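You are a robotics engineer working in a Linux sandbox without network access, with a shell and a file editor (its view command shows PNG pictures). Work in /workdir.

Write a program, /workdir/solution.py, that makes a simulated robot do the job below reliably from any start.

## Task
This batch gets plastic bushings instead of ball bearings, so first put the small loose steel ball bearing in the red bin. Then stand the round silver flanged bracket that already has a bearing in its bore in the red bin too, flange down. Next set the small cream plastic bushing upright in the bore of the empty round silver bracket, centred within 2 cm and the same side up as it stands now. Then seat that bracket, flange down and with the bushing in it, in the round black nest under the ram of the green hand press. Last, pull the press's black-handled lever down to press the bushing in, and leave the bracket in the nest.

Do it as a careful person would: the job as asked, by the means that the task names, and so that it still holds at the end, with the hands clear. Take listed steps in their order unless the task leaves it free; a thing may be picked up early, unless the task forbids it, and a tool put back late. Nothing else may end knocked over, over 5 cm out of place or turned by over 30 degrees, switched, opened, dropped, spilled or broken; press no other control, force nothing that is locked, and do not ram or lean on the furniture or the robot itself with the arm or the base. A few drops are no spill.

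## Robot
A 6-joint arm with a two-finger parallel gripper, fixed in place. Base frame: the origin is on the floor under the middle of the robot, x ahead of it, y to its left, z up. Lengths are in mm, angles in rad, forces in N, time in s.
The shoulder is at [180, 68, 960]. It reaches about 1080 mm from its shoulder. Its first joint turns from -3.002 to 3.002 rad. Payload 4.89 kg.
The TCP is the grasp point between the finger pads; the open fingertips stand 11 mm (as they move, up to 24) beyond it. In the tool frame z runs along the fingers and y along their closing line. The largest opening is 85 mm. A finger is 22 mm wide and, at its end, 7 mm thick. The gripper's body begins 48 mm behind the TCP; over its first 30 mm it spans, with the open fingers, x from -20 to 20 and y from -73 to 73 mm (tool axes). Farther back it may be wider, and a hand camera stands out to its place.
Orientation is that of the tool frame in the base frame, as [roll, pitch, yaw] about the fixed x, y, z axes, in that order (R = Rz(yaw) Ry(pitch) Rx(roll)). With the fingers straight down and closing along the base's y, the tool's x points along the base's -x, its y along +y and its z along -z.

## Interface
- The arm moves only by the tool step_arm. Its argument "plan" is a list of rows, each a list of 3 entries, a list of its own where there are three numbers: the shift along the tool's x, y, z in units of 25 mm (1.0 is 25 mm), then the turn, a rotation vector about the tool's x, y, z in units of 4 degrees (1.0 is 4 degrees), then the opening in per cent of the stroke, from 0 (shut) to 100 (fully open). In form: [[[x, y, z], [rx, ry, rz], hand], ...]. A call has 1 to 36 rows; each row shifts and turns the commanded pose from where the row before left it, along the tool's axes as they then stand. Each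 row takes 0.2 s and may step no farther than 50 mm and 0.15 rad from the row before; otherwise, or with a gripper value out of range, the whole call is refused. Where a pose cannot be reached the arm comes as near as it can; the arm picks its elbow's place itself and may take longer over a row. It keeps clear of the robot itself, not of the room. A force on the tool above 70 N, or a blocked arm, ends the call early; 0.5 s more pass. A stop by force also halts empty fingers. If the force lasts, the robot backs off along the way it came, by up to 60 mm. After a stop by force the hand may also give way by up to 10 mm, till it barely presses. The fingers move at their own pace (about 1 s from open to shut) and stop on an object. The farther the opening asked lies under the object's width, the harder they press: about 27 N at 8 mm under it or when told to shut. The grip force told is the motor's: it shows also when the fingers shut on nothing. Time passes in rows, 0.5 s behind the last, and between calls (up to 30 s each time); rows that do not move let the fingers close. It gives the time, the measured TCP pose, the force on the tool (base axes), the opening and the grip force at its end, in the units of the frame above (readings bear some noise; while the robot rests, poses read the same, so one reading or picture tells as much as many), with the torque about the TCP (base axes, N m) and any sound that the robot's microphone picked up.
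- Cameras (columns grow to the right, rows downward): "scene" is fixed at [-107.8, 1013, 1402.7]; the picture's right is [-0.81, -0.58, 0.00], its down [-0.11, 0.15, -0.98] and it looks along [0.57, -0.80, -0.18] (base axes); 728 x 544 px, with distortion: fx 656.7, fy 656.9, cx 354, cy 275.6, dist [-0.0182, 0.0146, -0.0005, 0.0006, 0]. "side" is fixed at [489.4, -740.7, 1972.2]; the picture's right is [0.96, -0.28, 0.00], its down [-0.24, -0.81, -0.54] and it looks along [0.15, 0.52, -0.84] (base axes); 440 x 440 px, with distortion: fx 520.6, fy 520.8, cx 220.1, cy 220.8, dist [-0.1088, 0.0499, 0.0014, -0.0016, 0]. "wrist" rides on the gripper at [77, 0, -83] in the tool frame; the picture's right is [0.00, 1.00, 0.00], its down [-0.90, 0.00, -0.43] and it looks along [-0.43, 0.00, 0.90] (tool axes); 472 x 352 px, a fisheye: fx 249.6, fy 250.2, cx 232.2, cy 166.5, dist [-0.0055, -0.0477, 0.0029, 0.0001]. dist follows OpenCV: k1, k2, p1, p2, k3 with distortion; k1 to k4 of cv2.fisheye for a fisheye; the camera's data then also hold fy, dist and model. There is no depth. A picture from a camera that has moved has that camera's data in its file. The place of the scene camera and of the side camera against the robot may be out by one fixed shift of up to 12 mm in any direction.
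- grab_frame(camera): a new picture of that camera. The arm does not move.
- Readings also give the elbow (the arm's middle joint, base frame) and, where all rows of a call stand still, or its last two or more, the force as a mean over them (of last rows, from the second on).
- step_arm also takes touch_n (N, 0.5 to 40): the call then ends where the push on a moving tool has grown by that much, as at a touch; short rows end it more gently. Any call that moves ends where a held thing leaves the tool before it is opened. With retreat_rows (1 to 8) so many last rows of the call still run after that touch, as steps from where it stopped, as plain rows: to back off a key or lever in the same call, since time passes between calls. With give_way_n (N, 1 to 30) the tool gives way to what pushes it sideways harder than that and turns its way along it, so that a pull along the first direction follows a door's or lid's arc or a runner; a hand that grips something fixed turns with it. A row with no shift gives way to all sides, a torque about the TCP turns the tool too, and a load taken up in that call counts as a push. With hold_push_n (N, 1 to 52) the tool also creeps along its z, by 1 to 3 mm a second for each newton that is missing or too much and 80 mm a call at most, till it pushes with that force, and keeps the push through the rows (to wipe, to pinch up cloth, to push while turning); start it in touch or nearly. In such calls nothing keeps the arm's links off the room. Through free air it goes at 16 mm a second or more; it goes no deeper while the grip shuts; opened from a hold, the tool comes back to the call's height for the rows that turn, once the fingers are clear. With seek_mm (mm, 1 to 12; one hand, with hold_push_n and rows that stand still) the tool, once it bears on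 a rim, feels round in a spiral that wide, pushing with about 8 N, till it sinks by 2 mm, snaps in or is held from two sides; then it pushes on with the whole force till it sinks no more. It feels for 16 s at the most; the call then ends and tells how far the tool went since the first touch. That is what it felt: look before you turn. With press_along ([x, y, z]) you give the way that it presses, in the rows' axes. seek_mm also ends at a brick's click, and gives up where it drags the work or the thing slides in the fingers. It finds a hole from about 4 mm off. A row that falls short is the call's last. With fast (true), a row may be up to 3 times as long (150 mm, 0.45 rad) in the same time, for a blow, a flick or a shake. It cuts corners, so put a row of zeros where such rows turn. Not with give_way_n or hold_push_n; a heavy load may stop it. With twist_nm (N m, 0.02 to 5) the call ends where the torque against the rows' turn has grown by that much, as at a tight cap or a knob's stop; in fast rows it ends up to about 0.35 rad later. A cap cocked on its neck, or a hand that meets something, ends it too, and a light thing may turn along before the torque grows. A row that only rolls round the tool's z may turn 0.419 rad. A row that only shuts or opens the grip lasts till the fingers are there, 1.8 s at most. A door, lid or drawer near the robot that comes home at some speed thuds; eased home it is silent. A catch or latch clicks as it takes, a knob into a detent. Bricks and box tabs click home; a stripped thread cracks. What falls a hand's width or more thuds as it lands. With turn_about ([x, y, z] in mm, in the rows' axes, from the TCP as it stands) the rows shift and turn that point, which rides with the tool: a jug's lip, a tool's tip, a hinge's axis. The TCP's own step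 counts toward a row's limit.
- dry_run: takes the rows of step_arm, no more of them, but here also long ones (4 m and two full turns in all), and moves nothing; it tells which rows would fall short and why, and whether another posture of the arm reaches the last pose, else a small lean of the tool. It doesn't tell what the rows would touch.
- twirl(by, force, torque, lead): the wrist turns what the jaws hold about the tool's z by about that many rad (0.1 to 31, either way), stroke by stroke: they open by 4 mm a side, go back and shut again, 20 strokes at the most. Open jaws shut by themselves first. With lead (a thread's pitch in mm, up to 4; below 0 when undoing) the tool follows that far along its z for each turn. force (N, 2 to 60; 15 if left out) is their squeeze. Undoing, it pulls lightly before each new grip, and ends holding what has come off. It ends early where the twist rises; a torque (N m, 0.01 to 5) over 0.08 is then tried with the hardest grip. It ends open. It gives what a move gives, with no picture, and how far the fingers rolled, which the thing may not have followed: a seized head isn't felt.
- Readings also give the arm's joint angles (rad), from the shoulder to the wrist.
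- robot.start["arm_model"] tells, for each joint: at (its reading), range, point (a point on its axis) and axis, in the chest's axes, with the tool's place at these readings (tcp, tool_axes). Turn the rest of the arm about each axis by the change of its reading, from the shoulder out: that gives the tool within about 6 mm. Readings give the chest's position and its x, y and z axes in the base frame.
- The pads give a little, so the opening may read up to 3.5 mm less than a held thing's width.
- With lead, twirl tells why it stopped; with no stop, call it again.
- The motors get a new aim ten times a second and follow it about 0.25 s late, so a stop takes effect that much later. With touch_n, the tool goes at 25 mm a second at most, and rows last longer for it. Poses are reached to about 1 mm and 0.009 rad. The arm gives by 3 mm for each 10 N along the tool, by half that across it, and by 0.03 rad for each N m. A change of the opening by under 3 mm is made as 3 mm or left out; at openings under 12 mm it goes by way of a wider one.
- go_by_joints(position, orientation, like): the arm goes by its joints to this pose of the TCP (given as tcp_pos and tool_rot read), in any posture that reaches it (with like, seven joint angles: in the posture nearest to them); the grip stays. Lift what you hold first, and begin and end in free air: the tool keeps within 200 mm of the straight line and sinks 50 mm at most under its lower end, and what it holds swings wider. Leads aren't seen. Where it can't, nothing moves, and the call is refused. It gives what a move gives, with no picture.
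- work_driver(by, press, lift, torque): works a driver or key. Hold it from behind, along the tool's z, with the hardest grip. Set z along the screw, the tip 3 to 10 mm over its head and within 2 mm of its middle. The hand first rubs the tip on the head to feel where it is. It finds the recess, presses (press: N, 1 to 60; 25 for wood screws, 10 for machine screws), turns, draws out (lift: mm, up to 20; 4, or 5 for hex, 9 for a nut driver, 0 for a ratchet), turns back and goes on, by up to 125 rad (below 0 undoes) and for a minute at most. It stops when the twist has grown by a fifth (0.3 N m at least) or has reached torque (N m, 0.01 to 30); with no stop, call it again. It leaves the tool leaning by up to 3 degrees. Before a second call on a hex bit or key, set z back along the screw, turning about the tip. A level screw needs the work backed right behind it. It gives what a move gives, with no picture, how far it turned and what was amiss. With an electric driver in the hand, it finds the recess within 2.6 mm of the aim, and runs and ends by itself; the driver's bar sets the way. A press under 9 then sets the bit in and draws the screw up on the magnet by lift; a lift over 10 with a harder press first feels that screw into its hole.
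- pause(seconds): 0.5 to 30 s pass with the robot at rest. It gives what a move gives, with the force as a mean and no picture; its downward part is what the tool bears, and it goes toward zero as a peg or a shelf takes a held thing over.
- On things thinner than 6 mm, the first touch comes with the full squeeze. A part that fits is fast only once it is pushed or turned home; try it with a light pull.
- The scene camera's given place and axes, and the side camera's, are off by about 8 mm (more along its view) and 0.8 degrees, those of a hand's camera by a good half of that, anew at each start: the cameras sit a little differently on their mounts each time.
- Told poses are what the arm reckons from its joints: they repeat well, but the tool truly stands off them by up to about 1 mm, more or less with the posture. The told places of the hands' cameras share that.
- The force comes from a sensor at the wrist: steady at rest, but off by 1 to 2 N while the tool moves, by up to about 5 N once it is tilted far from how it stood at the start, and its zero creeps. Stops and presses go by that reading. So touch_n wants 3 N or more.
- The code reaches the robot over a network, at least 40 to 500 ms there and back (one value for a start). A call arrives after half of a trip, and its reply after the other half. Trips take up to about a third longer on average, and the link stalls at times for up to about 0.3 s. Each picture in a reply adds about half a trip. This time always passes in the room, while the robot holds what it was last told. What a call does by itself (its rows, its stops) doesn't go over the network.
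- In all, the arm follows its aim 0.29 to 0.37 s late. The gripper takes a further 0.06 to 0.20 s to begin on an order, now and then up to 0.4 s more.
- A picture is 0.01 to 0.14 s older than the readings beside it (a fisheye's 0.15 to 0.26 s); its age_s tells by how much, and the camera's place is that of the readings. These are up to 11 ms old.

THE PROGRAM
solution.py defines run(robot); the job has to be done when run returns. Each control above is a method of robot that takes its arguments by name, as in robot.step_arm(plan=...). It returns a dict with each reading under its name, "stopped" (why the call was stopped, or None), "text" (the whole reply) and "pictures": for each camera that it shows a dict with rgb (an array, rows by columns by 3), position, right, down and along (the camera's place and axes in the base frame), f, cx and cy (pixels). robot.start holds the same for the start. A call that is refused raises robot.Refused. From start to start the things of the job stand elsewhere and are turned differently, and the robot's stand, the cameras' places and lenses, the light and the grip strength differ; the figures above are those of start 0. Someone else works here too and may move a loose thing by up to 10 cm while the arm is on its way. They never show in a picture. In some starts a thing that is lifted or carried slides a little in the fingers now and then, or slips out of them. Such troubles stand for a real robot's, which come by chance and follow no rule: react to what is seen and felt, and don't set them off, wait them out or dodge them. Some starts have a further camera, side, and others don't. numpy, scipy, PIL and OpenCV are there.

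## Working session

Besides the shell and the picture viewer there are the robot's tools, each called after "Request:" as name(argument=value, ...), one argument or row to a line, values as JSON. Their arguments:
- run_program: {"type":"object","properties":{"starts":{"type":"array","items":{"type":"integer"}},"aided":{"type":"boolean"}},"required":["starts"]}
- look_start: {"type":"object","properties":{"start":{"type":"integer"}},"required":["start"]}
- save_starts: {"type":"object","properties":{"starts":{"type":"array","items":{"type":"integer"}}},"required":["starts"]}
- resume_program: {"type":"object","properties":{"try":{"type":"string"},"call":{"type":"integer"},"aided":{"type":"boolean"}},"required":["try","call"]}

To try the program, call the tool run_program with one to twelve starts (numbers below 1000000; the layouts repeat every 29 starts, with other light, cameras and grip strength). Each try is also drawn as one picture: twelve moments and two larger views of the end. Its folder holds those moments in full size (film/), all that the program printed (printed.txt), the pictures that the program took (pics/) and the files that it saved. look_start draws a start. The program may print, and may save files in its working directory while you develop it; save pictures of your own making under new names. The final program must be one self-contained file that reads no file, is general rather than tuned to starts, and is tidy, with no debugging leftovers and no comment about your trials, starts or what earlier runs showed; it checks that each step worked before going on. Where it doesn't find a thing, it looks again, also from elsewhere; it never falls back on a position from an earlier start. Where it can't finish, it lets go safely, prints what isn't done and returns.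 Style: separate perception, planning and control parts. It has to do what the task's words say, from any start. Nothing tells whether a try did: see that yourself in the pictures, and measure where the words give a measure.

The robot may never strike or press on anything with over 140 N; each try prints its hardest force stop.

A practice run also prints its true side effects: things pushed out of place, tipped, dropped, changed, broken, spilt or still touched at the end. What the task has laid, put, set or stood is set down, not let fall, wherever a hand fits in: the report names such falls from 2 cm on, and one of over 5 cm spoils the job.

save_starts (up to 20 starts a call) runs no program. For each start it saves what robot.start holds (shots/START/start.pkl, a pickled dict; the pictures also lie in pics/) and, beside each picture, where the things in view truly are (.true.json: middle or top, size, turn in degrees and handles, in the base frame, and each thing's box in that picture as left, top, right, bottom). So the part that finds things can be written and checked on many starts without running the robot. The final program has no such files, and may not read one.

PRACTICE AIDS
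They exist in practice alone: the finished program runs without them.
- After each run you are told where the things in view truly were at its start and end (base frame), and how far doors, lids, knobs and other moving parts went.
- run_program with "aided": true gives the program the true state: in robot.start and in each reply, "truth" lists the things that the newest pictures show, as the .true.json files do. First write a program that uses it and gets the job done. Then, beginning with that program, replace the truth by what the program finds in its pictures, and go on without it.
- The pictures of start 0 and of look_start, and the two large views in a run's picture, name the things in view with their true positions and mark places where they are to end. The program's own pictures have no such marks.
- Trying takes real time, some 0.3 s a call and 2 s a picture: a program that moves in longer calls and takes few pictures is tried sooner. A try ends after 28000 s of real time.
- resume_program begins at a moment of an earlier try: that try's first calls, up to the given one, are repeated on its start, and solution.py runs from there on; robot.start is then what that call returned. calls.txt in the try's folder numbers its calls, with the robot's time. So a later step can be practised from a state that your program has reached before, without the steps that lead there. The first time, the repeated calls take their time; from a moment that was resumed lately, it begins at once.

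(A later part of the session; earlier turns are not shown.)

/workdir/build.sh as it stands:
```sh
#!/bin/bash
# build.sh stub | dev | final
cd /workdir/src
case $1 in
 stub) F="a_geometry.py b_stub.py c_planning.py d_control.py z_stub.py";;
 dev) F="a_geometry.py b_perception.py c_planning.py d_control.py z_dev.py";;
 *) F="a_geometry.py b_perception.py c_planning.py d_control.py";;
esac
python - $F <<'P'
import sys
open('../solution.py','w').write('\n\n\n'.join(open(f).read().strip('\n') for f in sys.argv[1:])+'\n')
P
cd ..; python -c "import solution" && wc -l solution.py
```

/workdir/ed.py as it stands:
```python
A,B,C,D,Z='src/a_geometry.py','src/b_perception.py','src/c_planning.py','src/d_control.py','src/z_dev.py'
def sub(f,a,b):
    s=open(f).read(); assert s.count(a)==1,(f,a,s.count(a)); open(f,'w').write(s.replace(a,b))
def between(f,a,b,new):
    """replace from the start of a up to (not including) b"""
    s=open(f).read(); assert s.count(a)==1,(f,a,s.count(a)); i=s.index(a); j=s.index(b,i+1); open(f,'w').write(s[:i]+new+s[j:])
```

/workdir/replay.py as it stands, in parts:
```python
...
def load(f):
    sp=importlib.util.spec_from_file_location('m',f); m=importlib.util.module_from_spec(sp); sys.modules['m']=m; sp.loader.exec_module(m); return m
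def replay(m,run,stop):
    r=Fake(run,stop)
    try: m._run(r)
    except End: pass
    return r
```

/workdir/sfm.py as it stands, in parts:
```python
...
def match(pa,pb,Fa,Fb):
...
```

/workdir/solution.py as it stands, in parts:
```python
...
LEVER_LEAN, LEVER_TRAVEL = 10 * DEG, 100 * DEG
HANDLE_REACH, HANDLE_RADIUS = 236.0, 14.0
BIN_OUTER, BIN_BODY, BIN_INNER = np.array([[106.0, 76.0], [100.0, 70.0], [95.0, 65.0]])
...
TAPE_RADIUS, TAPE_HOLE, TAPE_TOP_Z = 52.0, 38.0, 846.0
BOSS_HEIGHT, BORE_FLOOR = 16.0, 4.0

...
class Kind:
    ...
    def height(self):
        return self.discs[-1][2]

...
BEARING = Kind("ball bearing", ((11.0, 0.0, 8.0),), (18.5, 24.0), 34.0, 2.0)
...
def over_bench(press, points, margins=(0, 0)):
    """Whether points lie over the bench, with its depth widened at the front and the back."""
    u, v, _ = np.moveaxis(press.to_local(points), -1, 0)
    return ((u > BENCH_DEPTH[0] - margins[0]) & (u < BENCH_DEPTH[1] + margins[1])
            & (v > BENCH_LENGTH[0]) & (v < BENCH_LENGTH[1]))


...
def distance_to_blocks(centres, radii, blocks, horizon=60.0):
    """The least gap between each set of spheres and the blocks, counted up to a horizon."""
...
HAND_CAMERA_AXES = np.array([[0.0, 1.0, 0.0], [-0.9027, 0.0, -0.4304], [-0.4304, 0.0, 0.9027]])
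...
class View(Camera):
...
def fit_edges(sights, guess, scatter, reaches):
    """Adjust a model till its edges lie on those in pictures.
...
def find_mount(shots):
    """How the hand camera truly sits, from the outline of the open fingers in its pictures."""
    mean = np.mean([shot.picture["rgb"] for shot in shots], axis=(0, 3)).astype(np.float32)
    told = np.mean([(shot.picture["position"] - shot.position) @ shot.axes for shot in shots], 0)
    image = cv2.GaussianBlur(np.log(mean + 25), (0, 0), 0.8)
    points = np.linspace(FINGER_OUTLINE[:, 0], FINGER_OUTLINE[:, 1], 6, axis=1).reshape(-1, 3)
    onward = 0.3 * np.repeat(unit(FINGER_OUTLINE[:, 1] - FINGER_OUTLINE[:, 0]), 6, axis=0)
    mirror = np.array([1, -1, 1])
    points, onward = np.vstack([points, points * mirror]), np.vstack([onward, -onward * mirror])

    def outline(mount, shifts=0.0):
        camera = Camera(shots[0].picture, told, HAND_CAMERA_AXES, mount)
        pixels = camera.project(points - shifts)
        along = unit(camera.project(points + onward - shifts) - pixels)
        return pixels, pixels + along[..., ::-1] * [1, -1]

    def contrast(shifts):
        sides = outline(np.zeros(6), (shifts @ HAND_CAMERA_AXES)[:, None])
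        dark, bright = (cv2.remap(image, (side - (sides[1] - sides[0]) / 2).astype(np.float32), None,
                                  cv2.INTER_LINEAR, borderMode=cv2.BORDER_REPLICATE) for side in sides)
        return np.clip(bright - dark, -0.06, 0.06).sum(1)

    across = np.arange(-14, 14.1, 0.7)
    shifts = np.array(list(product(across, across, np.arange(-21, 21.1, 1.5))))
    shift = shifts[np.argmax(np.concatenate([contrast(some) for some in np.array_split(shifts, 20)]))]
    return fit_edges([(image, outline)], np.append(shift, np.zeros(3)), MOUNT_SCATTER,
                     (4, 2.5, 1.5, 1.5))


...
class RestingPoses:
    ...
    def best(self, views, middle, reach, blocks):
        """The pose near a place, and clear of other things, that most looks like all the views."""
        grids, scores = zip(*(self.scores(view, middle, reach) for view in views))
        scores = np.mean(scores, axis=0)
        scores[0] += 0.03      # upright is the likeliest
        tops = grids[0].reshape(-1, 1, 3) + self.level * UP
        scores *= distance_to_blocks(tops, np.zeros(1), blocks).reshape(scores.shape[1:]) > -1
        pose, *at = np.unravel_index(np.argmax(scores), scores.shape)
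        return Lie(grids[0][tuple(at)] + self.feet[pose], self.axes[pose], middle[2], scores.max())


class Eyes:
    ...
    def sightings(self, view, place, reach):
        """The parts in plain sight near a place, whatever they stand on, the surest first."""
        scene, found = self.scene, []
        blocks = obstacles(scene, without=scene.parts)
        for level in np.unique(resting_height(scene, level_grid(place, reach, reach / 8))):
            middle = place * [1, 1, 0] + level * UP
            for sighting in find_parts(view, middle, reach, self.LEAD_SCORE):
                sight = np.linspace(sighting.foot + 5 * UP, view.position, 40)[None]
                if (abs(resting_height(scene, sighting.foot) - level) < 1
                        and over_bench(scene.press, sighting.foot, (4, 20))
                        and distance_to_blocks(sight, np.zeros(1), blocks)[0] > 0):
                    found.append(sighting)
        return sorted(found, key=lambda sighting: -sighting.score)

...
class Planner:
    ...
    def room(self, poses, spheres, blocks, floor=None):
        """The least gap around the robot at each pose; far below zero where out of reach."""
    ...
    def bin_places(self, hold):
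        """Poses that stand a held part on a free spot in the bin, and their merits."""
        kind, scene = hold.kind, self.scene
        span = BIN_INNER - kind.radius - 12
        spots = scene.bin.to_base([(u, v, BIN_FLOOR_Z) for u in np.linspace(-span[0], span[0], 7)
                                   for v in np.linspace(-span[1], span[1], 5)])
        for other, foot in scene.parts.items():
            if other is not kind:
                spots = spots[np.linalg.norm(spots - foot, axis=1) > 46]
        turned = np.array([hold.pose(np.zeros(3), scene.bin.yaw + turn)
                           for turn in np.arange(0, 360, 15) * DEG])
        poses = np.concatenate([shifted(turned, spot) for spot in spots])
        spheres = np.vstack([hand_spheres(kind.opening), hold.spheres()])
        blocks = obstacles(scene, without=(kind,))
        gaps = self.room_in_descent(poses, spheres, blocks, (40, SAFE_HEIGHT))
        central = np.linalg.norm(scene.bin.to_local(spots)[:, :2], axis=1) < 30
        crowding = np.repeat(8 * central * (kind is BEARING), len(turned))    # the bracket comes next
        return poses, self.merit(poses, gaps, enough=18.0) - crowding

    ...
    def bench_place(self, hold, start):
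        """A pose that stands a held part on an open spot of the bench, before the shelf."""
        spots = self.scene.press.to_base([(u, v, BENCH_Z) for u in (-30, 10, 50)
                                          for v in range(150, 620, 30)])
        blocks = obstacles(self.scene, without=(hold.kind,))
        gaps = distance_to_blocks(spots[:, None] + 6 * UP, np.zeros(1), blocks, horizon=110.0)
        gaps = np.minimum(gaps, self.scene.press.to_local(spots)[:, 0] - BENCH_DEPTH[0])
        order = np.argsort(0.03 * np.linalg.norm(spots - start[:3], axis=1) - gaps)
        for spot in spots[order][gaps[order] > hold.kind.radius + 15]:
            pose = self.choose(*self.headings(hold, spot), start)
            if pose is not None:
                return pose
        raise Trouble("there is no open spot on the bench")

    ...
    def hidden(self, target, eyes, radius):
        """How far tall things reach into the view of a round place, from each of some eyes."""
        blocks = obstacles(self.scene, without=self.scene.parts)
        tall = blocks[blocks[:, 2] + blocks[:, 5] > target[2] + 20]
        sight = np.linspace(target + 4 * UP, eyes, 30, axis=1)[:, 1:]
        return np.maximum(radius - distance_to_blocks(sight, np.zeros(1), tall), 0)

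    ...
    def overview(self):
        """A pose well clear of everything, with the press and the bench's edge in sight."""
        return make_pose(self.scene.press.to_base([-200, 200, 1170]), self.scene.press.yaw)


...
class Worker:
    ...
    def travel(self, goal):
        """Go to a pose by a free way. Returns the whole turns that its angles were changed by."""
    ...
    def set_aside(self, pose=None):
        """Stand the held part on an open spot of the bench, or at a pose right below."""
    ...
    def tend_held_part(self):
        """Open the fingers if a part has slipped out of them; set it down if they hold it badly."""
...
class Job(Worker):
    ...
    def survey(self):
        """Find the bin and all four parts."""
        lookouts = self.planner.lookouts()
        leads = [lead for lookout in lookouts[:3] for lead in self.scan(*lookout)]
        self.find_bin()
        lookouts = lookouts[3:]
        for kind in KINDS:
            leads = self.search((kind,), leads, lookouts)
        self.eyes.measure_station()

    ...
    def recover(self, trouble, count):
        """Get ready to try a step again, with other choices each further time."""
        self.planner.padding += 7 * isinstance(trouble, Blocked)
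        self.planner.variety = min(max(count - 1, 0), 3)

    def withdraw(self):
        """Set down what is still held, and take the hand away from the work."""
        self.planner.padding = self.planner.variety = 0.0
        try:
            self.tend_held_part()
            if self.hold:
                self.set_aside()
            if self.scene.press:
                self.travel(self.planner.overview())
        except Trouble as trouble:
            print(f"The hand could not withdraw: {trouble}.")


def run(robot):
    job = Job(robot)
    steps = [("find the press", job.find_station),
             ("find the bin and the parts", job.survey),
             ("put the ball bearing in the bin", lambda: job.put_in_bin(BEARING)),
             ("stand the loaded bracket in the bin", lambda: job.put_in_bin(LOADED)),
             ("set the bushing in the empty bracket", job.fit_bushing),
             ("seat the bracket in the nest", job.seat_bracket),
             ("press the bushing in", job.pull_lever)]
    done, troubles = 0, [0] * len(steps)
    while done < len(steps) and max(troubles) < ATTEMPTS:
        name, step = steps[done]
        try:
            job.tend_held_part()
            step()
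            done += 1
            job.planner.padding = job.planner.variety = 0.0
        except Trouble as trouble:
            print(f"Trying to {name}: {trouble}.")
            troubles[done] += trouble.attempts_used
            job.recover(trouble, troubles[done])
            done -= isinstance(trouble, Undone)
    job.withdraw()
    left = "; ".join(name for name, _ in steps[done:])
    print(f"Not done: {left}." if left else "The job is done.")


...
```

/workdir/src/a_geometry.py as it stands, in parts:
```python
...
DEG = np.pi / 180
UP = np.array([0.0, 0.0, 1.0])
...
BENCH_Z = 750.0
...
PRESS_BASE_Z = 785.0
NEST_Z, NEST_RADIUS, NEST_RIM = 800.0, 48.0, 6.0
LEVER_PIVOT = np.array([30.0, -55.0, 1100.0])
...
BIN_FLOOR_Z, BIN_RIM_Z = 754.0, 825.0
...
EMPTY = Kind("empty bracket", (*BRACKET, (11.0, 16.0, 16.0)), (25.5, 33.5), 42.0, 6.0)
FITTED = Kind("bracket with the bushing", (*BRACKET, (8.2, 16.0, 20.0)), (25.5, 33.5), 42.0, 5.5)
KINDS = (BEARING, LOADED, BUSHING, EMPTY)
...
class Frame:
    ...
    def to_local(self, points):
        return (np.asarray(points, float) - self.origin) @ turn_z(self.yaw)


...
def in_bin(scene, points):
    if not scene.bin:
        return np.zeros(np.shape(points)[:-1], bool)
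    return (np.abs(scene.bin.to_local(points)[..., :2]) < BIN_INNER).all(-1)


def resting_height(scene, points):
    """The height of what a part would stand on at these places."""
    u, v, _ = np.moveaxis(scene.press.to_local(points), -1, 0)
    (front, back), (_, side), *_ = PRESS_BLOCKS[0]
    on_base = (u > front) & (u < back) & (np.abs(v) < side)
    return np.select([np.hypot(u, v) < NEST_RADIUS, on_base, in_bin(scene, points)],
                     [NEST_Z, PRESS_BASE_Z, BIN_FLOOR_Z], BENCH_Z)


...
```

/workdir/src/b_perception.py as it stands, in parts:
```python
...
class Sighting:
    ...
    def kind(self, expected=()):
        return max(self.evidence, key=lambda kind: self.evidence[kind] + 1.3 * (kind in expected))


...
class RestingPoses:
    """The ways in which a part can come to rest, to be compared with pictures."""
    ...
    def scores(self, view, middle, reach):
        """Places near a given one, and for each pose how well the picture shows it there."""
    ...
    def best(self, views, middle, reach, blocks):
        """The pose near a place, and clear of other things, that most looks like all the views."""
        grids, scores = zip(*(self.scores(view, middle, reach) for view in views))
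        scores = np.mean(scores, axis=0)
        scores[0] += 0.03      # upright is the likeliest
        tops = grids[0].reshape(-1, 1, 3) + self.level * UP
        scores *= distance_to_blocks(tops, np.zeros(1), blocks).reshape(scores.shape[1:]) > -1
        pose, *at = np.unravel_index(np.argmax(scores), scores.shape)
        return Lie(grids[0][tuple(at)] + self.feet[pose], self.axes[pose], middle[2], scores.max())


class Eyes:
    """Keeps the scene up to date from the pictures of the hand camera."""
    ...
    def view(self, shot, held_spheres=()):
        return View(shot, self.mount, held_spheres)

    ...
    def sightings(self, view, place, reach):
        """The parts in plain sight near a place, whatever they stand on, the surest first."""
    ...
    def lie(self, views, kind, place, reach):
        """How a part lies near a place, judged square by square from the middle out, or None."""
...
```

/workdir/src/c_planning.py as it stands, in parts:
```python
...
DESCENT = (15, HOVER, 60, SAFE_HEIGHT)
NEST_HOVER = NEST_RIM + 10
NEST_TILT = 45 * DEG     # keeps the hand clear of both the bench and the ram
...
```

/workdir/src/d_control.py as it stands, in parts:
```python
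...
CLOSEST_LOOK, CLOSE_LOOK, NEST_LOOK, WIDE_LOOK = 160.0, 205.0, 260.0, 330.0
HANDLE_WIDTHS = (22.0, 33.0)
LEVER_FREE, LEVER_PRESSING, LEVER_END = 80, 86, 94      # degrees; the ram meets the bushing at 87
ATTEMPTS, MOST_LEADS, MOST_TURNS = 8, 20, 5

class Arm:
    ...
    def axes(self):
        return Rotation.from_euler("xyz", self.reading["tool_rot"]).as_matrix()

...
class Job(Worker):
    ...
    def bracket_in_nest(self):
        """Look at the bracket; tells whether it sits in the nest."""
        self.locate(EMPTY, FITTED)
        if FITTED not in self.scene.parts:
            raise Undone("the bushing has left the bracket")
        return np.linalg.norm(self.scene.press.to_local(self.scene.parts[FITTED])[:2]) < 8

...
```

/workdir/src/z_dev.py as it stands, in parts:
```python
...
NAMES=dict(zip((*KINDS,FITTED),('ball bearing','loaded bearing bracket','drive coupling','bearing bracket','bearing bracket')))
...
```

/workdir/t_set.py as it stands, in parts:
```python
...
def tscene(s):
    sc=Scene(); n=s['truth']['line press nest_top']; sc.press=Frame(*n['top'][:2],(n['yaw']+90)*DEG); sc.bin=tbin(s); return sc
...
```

View /workdir/v/a.png

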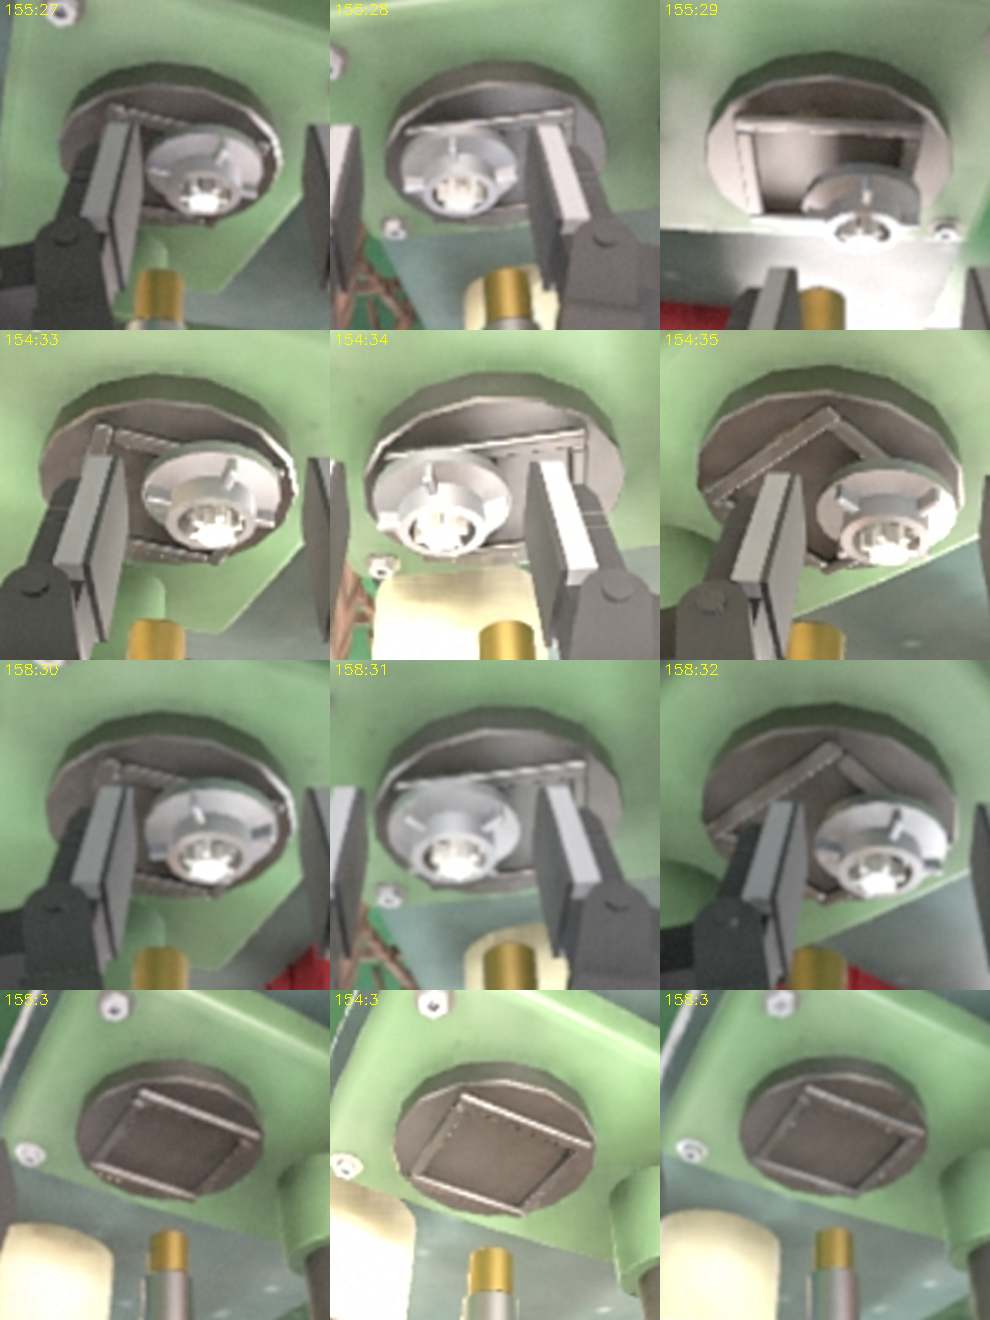

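```bash
cd /workdir && python - <<'E'
from ed import *
sub(A,"NEST_Z, NEST_RADIUS, NEST_RIM = 800.0, 48.0, 6.0","NEST_Z, NEST_RADIUS, NEST_RIM = 800.0, 48.0, 5.0")
sub(A,"""    return np.select([np.hypot(u, v) < NEST_RADIUS, on_base, in_bin(scene, points)],
                     [NEST_Z, PRESS_BASE_Z, BIN_FLOOR_Z], BENCH_Z)""",
"""    off_nest = np.hypot(u, v)
    return np.select([off_nest < 13, off_nest < NEST_RADIUS, on_base, in_bin(scene, points)],
                     [NEST_Z, NEST_Z + NEST_RIM, PRESS_BASE_Z, BIN_FLOOR_Z], BENCH_Z)""")
sub(C,"NEST_HOVER = NEST_RIM + 10","NEST_HOVER = NEST_RIM + 11")
sub(D,"        return np.linalg.norm(self.scene.press.to_local(self.scene.parts[FITTED])[:2]) < 8",
      "        return np.abs(self.scene.press.to_local(self.scene.parts[FITTED])[:2]).max() < NEST_PLAY")
sub(D,"HANDLE_WIDTHS = (22.0, 33.0)\n","HANDLE_WIDTHS = (22.0, 33.0)\nNEST_PLAY = 5.5      # how far off the nest's middle a seated bracket may seem to be\n")
E
cat t_set.py | head -40; cat > t_nest.py <<'E'
from t_set import *
import re,glob
for run in sorted(glob.glob('runs/023_start*')):
    for line in [l for l in open(run+'/notes.txt') if ' LIE ' in l][:2]:
        m=re.match(r'\d+ p(\d+) LIE (.*?) (\d) (\d+) (.*) true (\d+) (\[.*\])',line); k,n,reach=int(m[1]),int(m[3]),int(m[4])
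        ss=[pickle.load(open(f'{run}/p%02d.pkl'%j,'rb')) for j in range(k-n+1,k+1)]
        for s in ss: s['mount']=s['used']
        sc=tscene(ss[-1]); sc.parts={}; e=Eyes(sc); t=np.array(ss[-1]['truth']['bearing bracket']['centre'],float)
        if t[2]<790: continue
        place=t*[1,1,0]+[6,-5,800]; t0=time.time()
        l=e.lie([view(s) for s in ss],EMPTY,place,reach)
        sg=[[(x.kind().label[:9],round(x.score,2),np.round(x.foot-t,1).tolist()) for x in e.sightings(view(s),place,20)[:1]] for s in ss]
        print(run[-3:],k,m[5][:12],'->',l and (round(l.lean/DEG),round(float(l.score),2),l.level,np.round(l.place-t,1)[:2]),'%.0fs'%(time.time()-t0),sg)
E
python t_nest.py
```

```text
"""Cache of close looks with truth (runs with dev logs)."""
from pd import *
def cases(pattern=('012','013','015')):
    out=[]
    for run in RUNS:
        if not run.startswith(pattern): continue
        fs=sorted(glob.glob(f'runs/{run}/p[0-9]*.pkl'),key=lambda f:(len(f),f))[:60]
        S=[pickle.load(open(f,'rb')) for f in fs]
        for i,s in enumerate(S):
            if i<4 or 'line press nest_top' not in s['truth']: continue
            s['mount']=s['used']; s['run']=run; s['i']=i; out.append(s)
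    return out
def tscene(s):
    sc=Scene(); n=s['truth']['line press nest_top']; sc.press=Frame(*n['top'][:2],(n['yaw']+90)*DEG); sc.bin=tbin(s); return sc
def truths(s):
    T={}
    for k in KINDS:
        t=s['truth'].get(NAMES[k])
        if t is not None and t['tilt']<4 and NAMES[k] in s['now']: T[k]=foot(s,k)
    if BUSHING in T and EMPTY in T and np.linalg.norm((T[BUSHING]-T[EMPTY])[:2])<4 and T[BUSHING][2]-T[EMPTY][2]<8: T[FITTED]=T.pop(EMPTY); del T[BUSHING]
    return T
Still running in the background as job /tmp/bash_jobs.1000/01fb5bad03e3 (pid 8469).
```

```bash
cat /tmp/bash_jobs.1000/01fb5bad03e3/stdout | tail -14; cat /tmp/bash_jobs.1000/01fb5bad03e3/stderr | tail; top -bn1 | head -12
```

```text
154 32 (180, 0.62,  -> (0, 0.66, np.float64(805.0), array([1., 0.])) 76s [[('bracket w', 0.37, [0.8, -0.1, -8.0])], [('empty bra', 0.31, [-1.0, -1.4, -8.0])], [('empty bra', 0.35, [0.7, 0.9, -8.0])]]
154 35 (180, 0.71,  -> (0, 0.81, np.float64(805.0), array([1., 0.])) 6s [[('bracket w', 0.38, [0.8, -0.3, -8.0])], [('bracket w', 0.32, [-1.0, -1.1, -8.0])], [('bracket w', 0.37, [0.5, 0.5, -8.0])]]
155 29 None -> (0, 0.58, np.float64(805.0), array([1., 1.])) 75s [[('bracket w', 0.34, [0.4, 1.0, -8.0])], [('bracket w', 0.3, [-0.5, -1.8, -8.0])], [('empty bra', 0.28, [0.2, 2.0, -8.0])]]
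155 32 None -> None 74s [[], [], []]
157 28 None -> (0, 0.67, np.float64(805.0), array([1., 1.])) 69s [[('bracket w', 0.37, [1.1, 1.6, -8.0])], [('bracket w', 0.32, [0.1, 0.2, -8.0])], [('empty bra', 0.32, [1.5, 1.4, -8.0])]]
157 31 (15, 0.75, [ -> (0, 0.87, np.float64(805.0), array([1., 1.])) 6s [[('bracket w', 0.52, [1.0, 1.2, -8.0])], [('bracket w', 0.29, [1.7, 6.3, -8.0])], [('bracket w', 0.53, [1.0, 1.8, -8.0])]]
158 29 (180, 0.65,  -> (180, 0.65, np.float64(800.0), array([0., 1.])) 76s [[('bracket w', 0.35, [2.0, 1.0, -8.0])], [('bracket w', 0.28, [-0.1, -2.2, -8.0])], [('empty bra', 0.36, [0.2, 1.9, -8.0])]]
158 32 (180, 0.78,  -> (0, 0.79, np.float64(805.0), array([3., 1.])) 6s [[('bracket w', 0.35, [2.0, 1.1, -8.0])], [('bracket w', 0.29, [-0.0, -1.8, -8.0])], [('bracket w', 0.36, [1.4, 1.6, -8.0])]]
159 28 (100, 0.56,  -> (0, 0.65, np.float64(805.0), array([1., 0.])) 79s [[('bracket w', 0.33, [0.4, 0.1, -8.0])], [('bracket w', 0.34, [-0.0, -0.2, -8.0])], [('empty bra', 0.32, [0.5, -0.2, -8.0])]]
159 31 (15, 0.74, [ -> (0, 0.86, np.float64(805.0), array([0., 0.])) 9s [[('bracket w', 0.34, [0.5, -0.3, -8.0])], [('bracket w', 0.37, [-0.0, -0.6, -8.0])], [('bracket w', 0.37, [-0.0, -0.3, -8.0])]]
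160 28 (0, 0.8, [1. -> (0, 0.84, np.float64(785.0), array([1., 0.])) 7s [[('empty bra', 0.6, [-0.1, 1.0, -8.0])], [('empty bra', 0.62, [0.8, 1.0, -8.0])], [('empty bra', 0.63, [0.8, 0.6, -8.0])]]
160 33 None -> (0, 0.81, np.float64(785.0), array([1., 0.])) 7s [[('empty bra', 0.6, [-0.5, 1.1, -8.0])], [('empty bra', 0.62, [1.2, 1.0, -8.0])], [('empty bra', 0.63, [0.9, 0.5, -8.0])]]
161 34 (15, 0.61, [ -> (0, 0.7, np.float64(805.0), array([0., 0.])) 84s [[('bracket w', 0.37, [0.3, -0.2, -8.0])], [], [('bracket w', 0.34, [0.0, 0.4, -8.0])]]
161 37 (15, 0.68, [ -> (0, 0.78, np.float64(805.0), array([1., 0.])) 7s [[('bracket w', 0.38, [0.5, 0.0, -8.0])], [('bracket w', 0.34, [-0.1, -1.2, -8.0])], [('bracket w', 0.37, [0.1, 0.5, -8.0])]]
top - 19:02:00 up 13:38,  0 users,  load average: 1.00, 0.89, 0.59
Tasks: 80 total, 1 running, 79 sleep, 0 d-sleep, 0 stopped, 0 zombie
%Cpu(s):  2.4 us,  0.0 sy,  0.0 ni, 95.1 id,  0.0 wa,  0.0 hi,  0.0 si,  2.4 st 
MiB Mem :   3984.7 total,   3501.8 free,    372.3 used,    351.3 buff/cache     
MiB Swap:      0.0 total,      0.0 free,      0.0 used.   3612.5 avail Mem 

  PID USER      PR  NI    VIRT    RES    SHR S  %CPU  %MEM     TIME+ COMMAND
  441 root      20   0   21364  15788   5552 S   5.0   0.4   5:29.25 python3.13
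    1 root      10 -10   66604  14368  10072 S   0.0   0.4   3:24.65 process_a+
    2 root      20   0       0      0      0 S   0.0   0.0   0:00.01 kthreadd
    3 root      20   0       0      0      0 S   0.0   0.0   0:00.00 pool_work+
    4 root       0 -20       0      0      0 I   0.0   0.0   0:00.00 kworker/R+
```

```bash
cd /workdir && cat > t_marg.py <<'E'
from t_set import *
import re,glob,sys
K={k.label:k for k in KINDS}; seen=set(); jobs=[]
for run in sorted(glob.glob('runs/018_start*')+glob.glob('runs/02[03]_start*')):
    for line in [l for l in open(run+'/notes.txt') if ' LIE ' in l]:
        m=re.match(r'\d+ p(\d+) LIE (.*?) (\d) (\d+) (.*) true (\d+) (\[.*\])',line)
        if not m or m[5]=='None': continue
        key=(run,m[2],m[4],m[6],m[7])
        if key not in seen: seen.add(key); jobs.append((run,m))
RP={k:RestingPoses(k) for k in KINDS}
for run,m in jobs[int(sys.argv[1])::2]:
    k,kind,n,reach=int(m[1]),K[m[2]],int(m[3]),int(m[4])
    ss=[pickle.load(open(f'{run}/p%02d.pkl'%j,'rb')) for j in range(k-n+1,k+1)]
    for s in ss: s['mount']=s['used']
    sc=tscene(ss[-1]); t=np.array(ss[-1]['truth'][NAMES[kind]]['centre'],float)
    if t[2]<740: continue
    rp=RP[kind]; best=np.full(len(rp.axes),-9.)
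    for level in {800.,805.} if t[2]>804 else {float(resting_height(sc,t))}:
        best=np.maximum(best,np.mean([rp.scores(view(s),t*[1,1,0]+level*UP,13)[1] for s in ss],0).max((1,2)))
    j=1+best[1:].argmax()
    print('%-14s true %3s reach %3d %s:%d z%d upright %.2f other %.2f (%d) margin %.2f'%(kind.label,m[6],reach,run[5:8]+run[-3:],k,t[2],best[0],best[j],np.arccos(rp.axes[j,2])/DEG,best[0]-best[j]),flush=True)
E
export OMP_NUM_THREADS=1; (timeout 560 python t_marg.py 0 > /tmp/m0.txt & timeout 560 python t_marg.py 1 > /tmp/m1.txt; wait); cat /tmp/m0.txt /tmp/m1.txt | awk '{m=$NF; if ((m<0.12 && m>-0.25) ) print}' | sort; cat /tmp/m0.txt /tmp/m1.txt | wc -l
```

```text
bushing        true   0 reach   0 018148:152 z758 upright 0.93 other 0.83 (90) margin 0.10
bushing        true   0 reach 100 018148:123 z758 upright 0.93 other 0.81 (180) margin 0.11
bushing        true   0 reach 100 018148:149 z758 upright 1.02 other 0.93 (180) margin 0.09
bushing        true   0 reach 100 023154:52 z758 upright 0.87 other 0.86 (89) margin 0.01
bushing        true   0 reach 100 023158:52 z758 upright 0.82 other 0.75 (180) margin 0.07
bushing        true 180 reach 100 018150:61 z758 upright 0.98 other 1.11 (180) margin -0.13
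empty bracket  true   0 reach   0 018148:144 z758 upright 0.87 other 0.78 (14) margin 0.09
empty bracket  true   0 reach   0 023154:35 z813 upright 0.73 other 0.68 (15) margin 0.05
empty bracket  true   0 reach   0 023156:31 z758 upright 0.99 other 0.93 (15) margin 0.06
empty bracket  true   0 reach   0 023157:34 z813 upright 0.78 other 0.68 (15) margin 0.10
empty bracket  true   0 reach   0 023158:32 z813 upright 0.73 other 0.74 (180) margin -0.01
empty bracket  true   0 reach   0 023159:31 z813 upright 0.80 other 0.72 (15) margin 0.08
empty bracket  true   0 reach   0 023161:37 z813 upright 0.72 other 0.66 (15) margin 0.06
empty bracket  true   0 reach 100 018146:75 z758 upright 0.94 other 0.84 (15) margin 0.09
empty bracket  true   0 reach 100 018148:141 z758 upright 0.91 other 0.82 (15) margin 0.09
empty bracket  true   0 reach 100 018150:53 z758 upright 0.76 other 0.75 (14) margin 0.01
empty bracket  true   0 reach 100 023154:32 z813 upright 0.61 other 0.59 (180) margin 0.02
empty bracket  true   0 reach 100 023154:44 z758 upright 0.99 other 0.94 (14) margin 0.06
empty bracket  true   0 reach 100 023155:59 z813 upright 0.72 other 0.84 (140) margin -0.13
empty bracket  true   0 reach 100 023156:28 z758 upright 0.66 other 0.62 (15) margin 0.04
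empty bracket  true   0 reach 100 023157:31 z813 upright 0.83 other 0.73 (15) margin 0.10
empty bracket  true   0 reach 100 023158:29 z813 upright 0.58 other 0.62 (180) margin -0.04
empty bracket  true   0 reach 100 023158:47 z758 upright 0.87 other 0.85 (15) margin 0.02
empty bracket  true   0 reach 100 023159:28 z813 upright 0.60 other 0.53 (15) margin 0.06
empty bracket  true   0 reach 100 023161:34 z813 upright 0.65 other 0.61 (15) margin 0.05
empty bracket  true 180 reach 100 018145:70 z758 upright 0.76 other 0.96 (180) margin -0.20
loaded bracket true   0 reach   0 018146:43 z758 upright 0.71 other 0.60 (15) margin 0.11
loaded bracket true   0 reach   0 018147:26 z762 upright 0.73 other 0.62 (15) margin 0.11
loaded bracket true   0 reach   0 018148:64 z758 upright 0.20 other 0.36 (125) margin -0.17
loaded bracket true   0 reach   0 018150:30 z758 upright 0.78 other 0.69 (14) margin 0.09
loaded bracket true   0 reach   0 020144:22 z762 upright 0.75 other 0.74 (15) margin 0.01
loaded bracket true   0 reach 100 018143:19 z762 upright 0.52 other 0.43 (15) margin 0.09
loaded bracket true   0 reach 100 018147:23 z762 upright 0.70 other 0.70 (15) margin 0.00
loaded bracket true   0 reach 100 018148:37 z758 upright 0.78 other 0.67 (15) margin 0.11
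loaded bracket true   0 reach 100 018150:27 z758 upright 0.91 other 0.81 (14) margin 0.10
loaded bracket true   0 reach 100 020144:19 z762 upright 0.70 other 0.70 (15) margin -0.00
loaded bracket true 124 reach   0 018144:22 z771 upright 0.36 other 0.56 (125) margin -0.20
loaded bracket true 124 reach   0 018148:34 z771 upright 0.24 other 0.47 (125) margin -0.23
loaded bracket true 124 reach   0 020148:22 z771 upright 0.33 other 0.52 (125) margin -0.19
loaded bracket true 124 reach 100 018148:31 z771 upright 0.28 other 0.48 (125) margin -0.21
loaded bracket true 124 reach 100 020152:25 z771 upright 0.31 other 0.48 (125) margin -0.18
loaded bracket true 180 reach   0 020151:31 z768 upright 0.39 other 0.58 (159) margin -0.19
251
```

```bash
cd /workdir && python - <<'E'
from ed import *
sub(B,"scores[0] += 0.03 ","scores[0] += 0.07 ")
E
./build.sh final; awk 'length>100 {print FILENAME":"FNR": "$0}' src/a_geometry.py src/b_perception.py src/c_planning.py src/d_control.py; python -m pyflakes solution.py 2>&1 | head; python - <<'E'
import ast,re,collections
src=open('/workdir/solution.py').read(); t=ast.parse(src)
names=collections.Counter(re.findall(r'[A-Za-z_]\w*',src))
for n in ast.walk(t):
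    if isinstance(n,(ast.FunctionDef,ast.ClassDef)) and names[n.name]<2: print('unused',n.name)
    if isinstance(n,ast.Name) and isinstance(n.ctx,ast.Store) and names[n.id]<2: print('unused',n.id)
    if isinstance(n,ast.Attribute) and isinstance(n.ctx,ast.Store) and names[n.attr]<2: print('unused attr',n.attr)
    if isinstance(n,ast.FunctionDef):
        body=ast.unparse(n)
        for a in n.args.args:
            if a.arg!='self' and len(re.findall(r'\b'+a.arg+r'\b',body))<2: print('unused arg',n.name,a.arg)
E
```

```text
2007 solution.py
src/b_perception.py:32:     """The hand's fisheye at one place. The mount is its shift and turn from where it is told to be."""
src/b_perception.py:166:         dark, bright = (cv2.remap(image, (side - (sides[1] - sides[0]) / 2).astype(np.float32), None,
src/b_perception.py:167:                                   cv2.INTER_LINEAR, borderMode=cv2.BORDER_REPLICATE) for side in sides)
src/b_perception.py:172:     shift = shifts[np.argmax(np.concatenate([contrast(some) for some in np.array_split(shifts, 20)]))]
src/b_perception.py:226:         """The front rail's foot against the green floor, where it seems to lie at the bench's height."""
src/b_perception.py:427:     """How a part has come to rest on a level: the middle of its foot, and the way its top points."""
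src/b_perception.py:475:             edges += weight * slopes ** 2 / np.maximum(np.abs(slopes), np.abs(slopes) ** 2 / 0.35 + 1e-6)
src/c_planning.py:238:         """Corners of a free path from one pose to another; a load is kept low and over the bench."""
src/c_planning.py:247:             return np.linalg.norm(steps[:, :3], axis=1).sum() + 12 * (np.abs(steps).sum(1) > 1).sum()
src/c_planning.py:263:         for limit, detours, head in product(limits, (self.plain_detours, self.random_detours), heads):
src/c_planning.py:318:         """Poses that hold the bushing as deep in the bracket as the fingers go, and their merits."""
src/c_planning.py:338:         crowding = np.repeat(8 * central * (kind is BEARING), len(turned))    # the bracket comes next
src/c_planning.py:375:         """The grasp that does best over taking the part, carrying it and setting it down, or None."""
src/c_planning.py:392:         """The grasp of a fallen part that lets the hand turn it nearest to upright, and the hold."""
src/c_planning.py:417:         """A pose of the shut fingers behind a part or on it, and a shift that draws it into the open."""
src/c_planning.py:420:         gaps = distance_to_blocks(spots.reshape(-1, 1, 3) + 7 * UP, np.zeros(1), blocks, horizon=70.0)
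src/c_planning.py:493:         """A pose with a clear view down on a place, at about a given distance, slope and heading."""
src/d_control.py:66:         """Keep the told pose within the arm's dead band of the measured one; tell if it is far off."""
src/d_control.py:205:         """Follow up leads, and look over the bench for more, till one of the wanted parts is known."""
src/d_control.py:242:         for place in self.releases[:3] + [place for place, turn in self.planner.lookouts() if not turn]:
python3.13: No module named pyflakes
unused HANDLE_RADIUS
unused BORE_FLOOR
```

```bash
cd /workdir && cp -r src src_bak5 && python - <<'E'
from ed import *
sub(A,"HANDLE_REACH, HANDLE_RADIUS = 236.0, 14.0","HANDLE_REACH = 236.0")
sub(A,"BOSS_HEIGHT, BORE_FLOOR = 16.0, 4.0","BOSS_HEIGHT = 16.0")
sub(B,'''"""The hand's fisheye at one place. The mount is its shift and turn from where it is told to be."""''','''"""The hand's fisheye at one place. The mount is its shift and turn from the told place."""''')
between(B,"    def contrast(shifts):","    return fit_edges([(image, outline)]",'''    def contrast(shifts):
        pixels, beside = outline(np.zeros(6), (shifts @ HAND_CAMERA_AXES)[:, None])
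        dark, bright = (cv2.remap(image, (pixels + side * (beside - pixels)).astype(np.float32),
                                  None, cv2.INTER_LINEAR, borderMode=cv2.BORDER_REPLICATE)
                        for side in (-0.5, 0.5))
        return np.clip(bright - dark, -0.06, 0.06).sum(1)

    across = np.arange(-14, 14.1, 0.7)
    shifts = np.array(list(product(across, across, np.arange(-21, 21.1, 1.5))))
    contrasts = np.concatenate([contrast(some) for some in np.array_split(shifts, 20)])
    shift = shifts[np.argmax(contrasts)]
''')
sub(B,'''"""The front rail's foot against the green floor, where it seems to lie at the bench's height."""''','''"""The front rail's foot against the green floor, as if it lay at the bench's height."""''')
sub(B,'''"""How a part has come to rest on a level: the middle of its foot, and the way its top points."""''','''"""How a part rests on a level: the middle of its foot, and the way its top points."""''')
sub(B,"""            edges += weight * slopes ** 2 / np.maximum(np.abs(slopes), np.abs(slopes) ** 2 / 0.35 + 1e-6)
""","""            size = np.abs(slopes)
            edges += weight * slopes ** 2 / np.maximum(size, size ** 2 / 0.35 + 1e-6)
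""")
sub(C,'''"""Corners of a free path from one pose to another; a load is kept low and over the bench."""''','''"""Corners of a free path between two poses; a load is kept low and over the bench."""''')
sub(C,"""            return np.linalg.norm(steps[:, :3], axis=1).sum() + 12 * (np.abs(steps).sum(1) > 1).sum()
""","""            legs = np.count_nonzero(np.abs(steps).sum(1) > 1)
            return np.linalg.norm(steps[:, :3], axis=1).sum() + 12 * legs
""")
sub(C,"""        for limit, detours, head in product(limits, (self.plain_detours, self.random_detours), heads):
""","""        searches = self.plain_detours, self.random_detours
        for limit, detours, head in product(limits, searches, heads):
""")
sub(C,'''"""Poses that hold the bushing as deep in the bracket as the fingers go, and their merits."""''','''"""Poses that hold the bushing as deep in the bore as the fingers go, and their merits."""''')
sub(C,"""        central = np.linalg.norm(scene.bin.to_local(spots)[:, :2], axis=1) < 30
        crowding = np.repeat(8 * central * (kind is BEARING), len(turned))    # the bracket comes next
""","""        # The bearing leaves the middle free for the bracket.
        central = np.linalg.norm(scene.bin.to_local(spots)[:, :2], axis=1) < 30
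        crowding = np.repeat(8 * central * (kind is BEARING), len(turned))
""")
sub(C,'''"""The grasp that does best over taking the part, carrying it and setting it down, or None."""''','''"""The grasp that does best for taking the part and for setting it down, or None."""''')
sub(C,'''"""The grasp of a fallen part that lets the hand turn it nearest to upright, and the hold."""''','''"""The grasp that lets the hand turn a fallen part nearest to upright, and its hold."""''')
sub(C,'''"""A pose of the shut fingers behind a part or on it, and a shift that draws it into the open."""''','''"""A pose of the shut fingers behind or on a part, and a shift toward open room."""''')
sub(C,"""        gaps = distance_to_blocks(spots.reshape(-1, 1, 3) + 7 * UP, np.zeros(1), blocks, horizon=70.0)
        gaps = gaps.reshape(spots.shape[:2]) * over_bench(self.scene.press, spots, (-40, -20))
""","""        gaps = room_around(spots + 7 * UP, blocks, horizon=70.0)
        gaps *= over_bench(self.scene.press, spots, (-40, -20))
""")
sub(C,"distance_to_blocks(spots[:, None] + 6 * UP, np.zeros(1), blocks, horizon=110.0)","room_around(spots + 6 * UP, blocks, horizon=110.0)")
sub(C,"distance_to_blocks(sight, np.zeros(1), tall), 0)","room_around(sight, tall).min(1), 0)")
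sub(B,"""        tops = grids[0].reshape(-1, 1, 3) + self.level * UP
        scores *= distance_to_blocks(tops, np.zeros(1), blocks).reshape(scores.shape[1:]) > -1
""","""        scores *= room_around(grids[0] + self.level * UP, blocks) > -1
""")
sub(B,"np.linspace(sighting.foot + 5 * UP, view.position, 40)[None]","np.linspace(sighting.foot + 5 * UP, view.position, 40)")
sub(B,"distance_to_blocks(sight, np.zeros(1), blocks)[0] > 0)","room_around(sight, blocks).min() > 0)")
open(A,'a').write('''

def room_around(points, blocks, horizon=60.0):
    """The gap between each point and the nearest block, counted up to a horizon."""
    gaps = distance_to_blocks(points.reshape(-1, 1, 3), np.zeros(1), blocks, horizon)
    return gaps.reshape(points.shape[:-1])
''')
sub(C,'''"""A pose with a clear view down on a place, at about a given distance, slope and heading."""''','''"""A pose with a clear view of a place, at about a given distance, slope and heading."""''')
sub(D,'''"""Keep the told pose within the arm's dead band of the measured one; tell if it is far off."""''','''"""Keep the told pose within the dead band of the measured one; tell if it is far off."""''')
sub(D,'''"""Follow up leads, and look over the bench for more, till one of the wanted parts is known."""''','''"""Follow up leads, and look over the bench for more, till a wanted part is known."""''')
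sub(D,"""        for place in self.releases[:3] + [place for place, turn in self.planner.lookouts() if not turn]:
""","""        elsewhere = [place for place, turn in self.planner.lookouts() if not turn]
        for place in self.releases[:3] + elsewhere:
""")
sub(D,"""        lookouts = self.planner.lookouts()
        leads = [lead""","""        self.scene.parts.clear()
        lookouts = self.planner.lookouts()
        leads = [lead""")
between(D,"    def withdraw(self):","def run(robot):",'''    def withdraw(self):
        """Set down what is still held, and take the hand away from the work."""
        self.planner.padding = self.planner.variety = 0.0
        for count in range(2, 5):
            try:
                self.tend_held_part()
                if self.hold:
                    self.set_aside()
                if self.scene.press:
                    self.travel(self.planner.overview())
                return
            except Trouble as trouble:
                print(f"Trying to withdraw the hand: {trouble}.")
                self.recover(trouble, count)


''')
E
grep -n "distance_to_blocks" src/[abcd]_*.py; ./build.sh final; awk 'length>100 {print FILENAME":"FNR": "$0}' solution.py; timeout 300 python t_plan.py "[0,16,25]" | cut -c1-220; cat replay.py
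```

```text
src/a_geometry.py:264:def distance_to_blocks(centres, radii, blocks, horizon=60.0):
src/a_geometry.py:286:    gaps = distance_to_blocks(points.reshape(-1, 1, 3), np.zeros(1), blocks, horizon)
src/c_planning.py:195:            gap = distance_to_blocks(centres, radii, blocks)
2025 solution.py
0 (t0 g17) w67^126_0 (t0 g14) (t0 g32) w75^129_75 (t0 g16) (t0 g40) (t0 g60) w26^73_65 (t45 g23) w46^95_223 nest h-40 g10 7s
16 (t0 g29) w68^126_0 (t0 g14) (t8 g9) e276 w366^130_0!OFF (t8 g13) (t0 g60) (t0 g33) w25^73_101 (t45 g23) w46^95_203 nest h-40 g10 10s
25 s50/15 (t15 g6) OFFMID w72^128_0 (t15 g15) (t-22 g9) e369 w515^131_0 (t-22 g13) e313 (t0 g60) (t0 g58) w25^73_107 (t45 g23) w47^95_243 nest h-40 g10 7s
"""Replays a logged run offline: feeds the logged readings and pictures to a solution file."""
import pickle,sys,importlib.util,numpy as np
class End(BaseException): pass
class Fake:
    class Refused(Exception): pass
    def __init__(s,run,stop):
        s.run=run; s.start=pickle.load(open(f'runs/{run}/start.pkl','rb')); s.L=pickle.load(open(f'runs/{run}/log.pkl','rb')); s.k=s.p=0; s.stop=stop; s.plans=[]
    def step_arm(s,plan,**k):
        s.plans.append(plan)
        if s.k>=s.stop: raise End
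        r,n,t=s.L[s.k]; s.k+=1
        if n!=len(plan): print('diverged at',s.k-1,n,len(plan))
        return r
    def grab_frame(s,camera):
        d=pickle.load(open(f'runs/{s.run}/p%02d.pkl'%s.p,'rb')); s.p+=1; return {'pictures':{'wrist':d['pic']}}
def load(f):
    sp=importlib.util.spec_from_file_location('m',f); m=importlib.util.module_from_spec(sp); sys.modules['m']=m; sp.loader.exec_module(m); return m
def replay(m,run,stop):
    r=Fake(run,stop)
    try: m._run(r)
    except End: pass
    return r
```

```bash
cd /workdir && cat src_bak5/[abcd]_{geometry,perception,planning,control}.py 2>/dev/null > /tmp/old.py; export OMP_NUM_THREADS=1; timeout 560 python - <<'E'
from replay import *
out=[]
for f in ('/tmp/old.py','solution.py'):
    m=load(f); m._run=m.run; r=replay(m,'023_start156',175); out.append(r.plans)
print([len(p) for p in out], max(np.abs(np.array([a[0]+a[1]+[a[2]] for a in p])-np.array([a[0]+a[1]+[a[2]] for a in q])).max() if len(p)==len(q) else 99 for p,q in zip(*out)))
E
cp solution.py runs/sol_024.py
```

```text
diverged at 93 30 27
Trying to seat the bracket in the nest: the fingers have lost their hold.
diverged at 96 18 19
The job is done.
diverged at 93 30 27
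Trying to seat the bracket in the nest: the fingers have lost their hold.
diverged at 96 18 19
The job is done.
[140, 140] 0.0
```

```bash
cd /workdir && ./build.sh dev
```

```text
2082 solution.py
```

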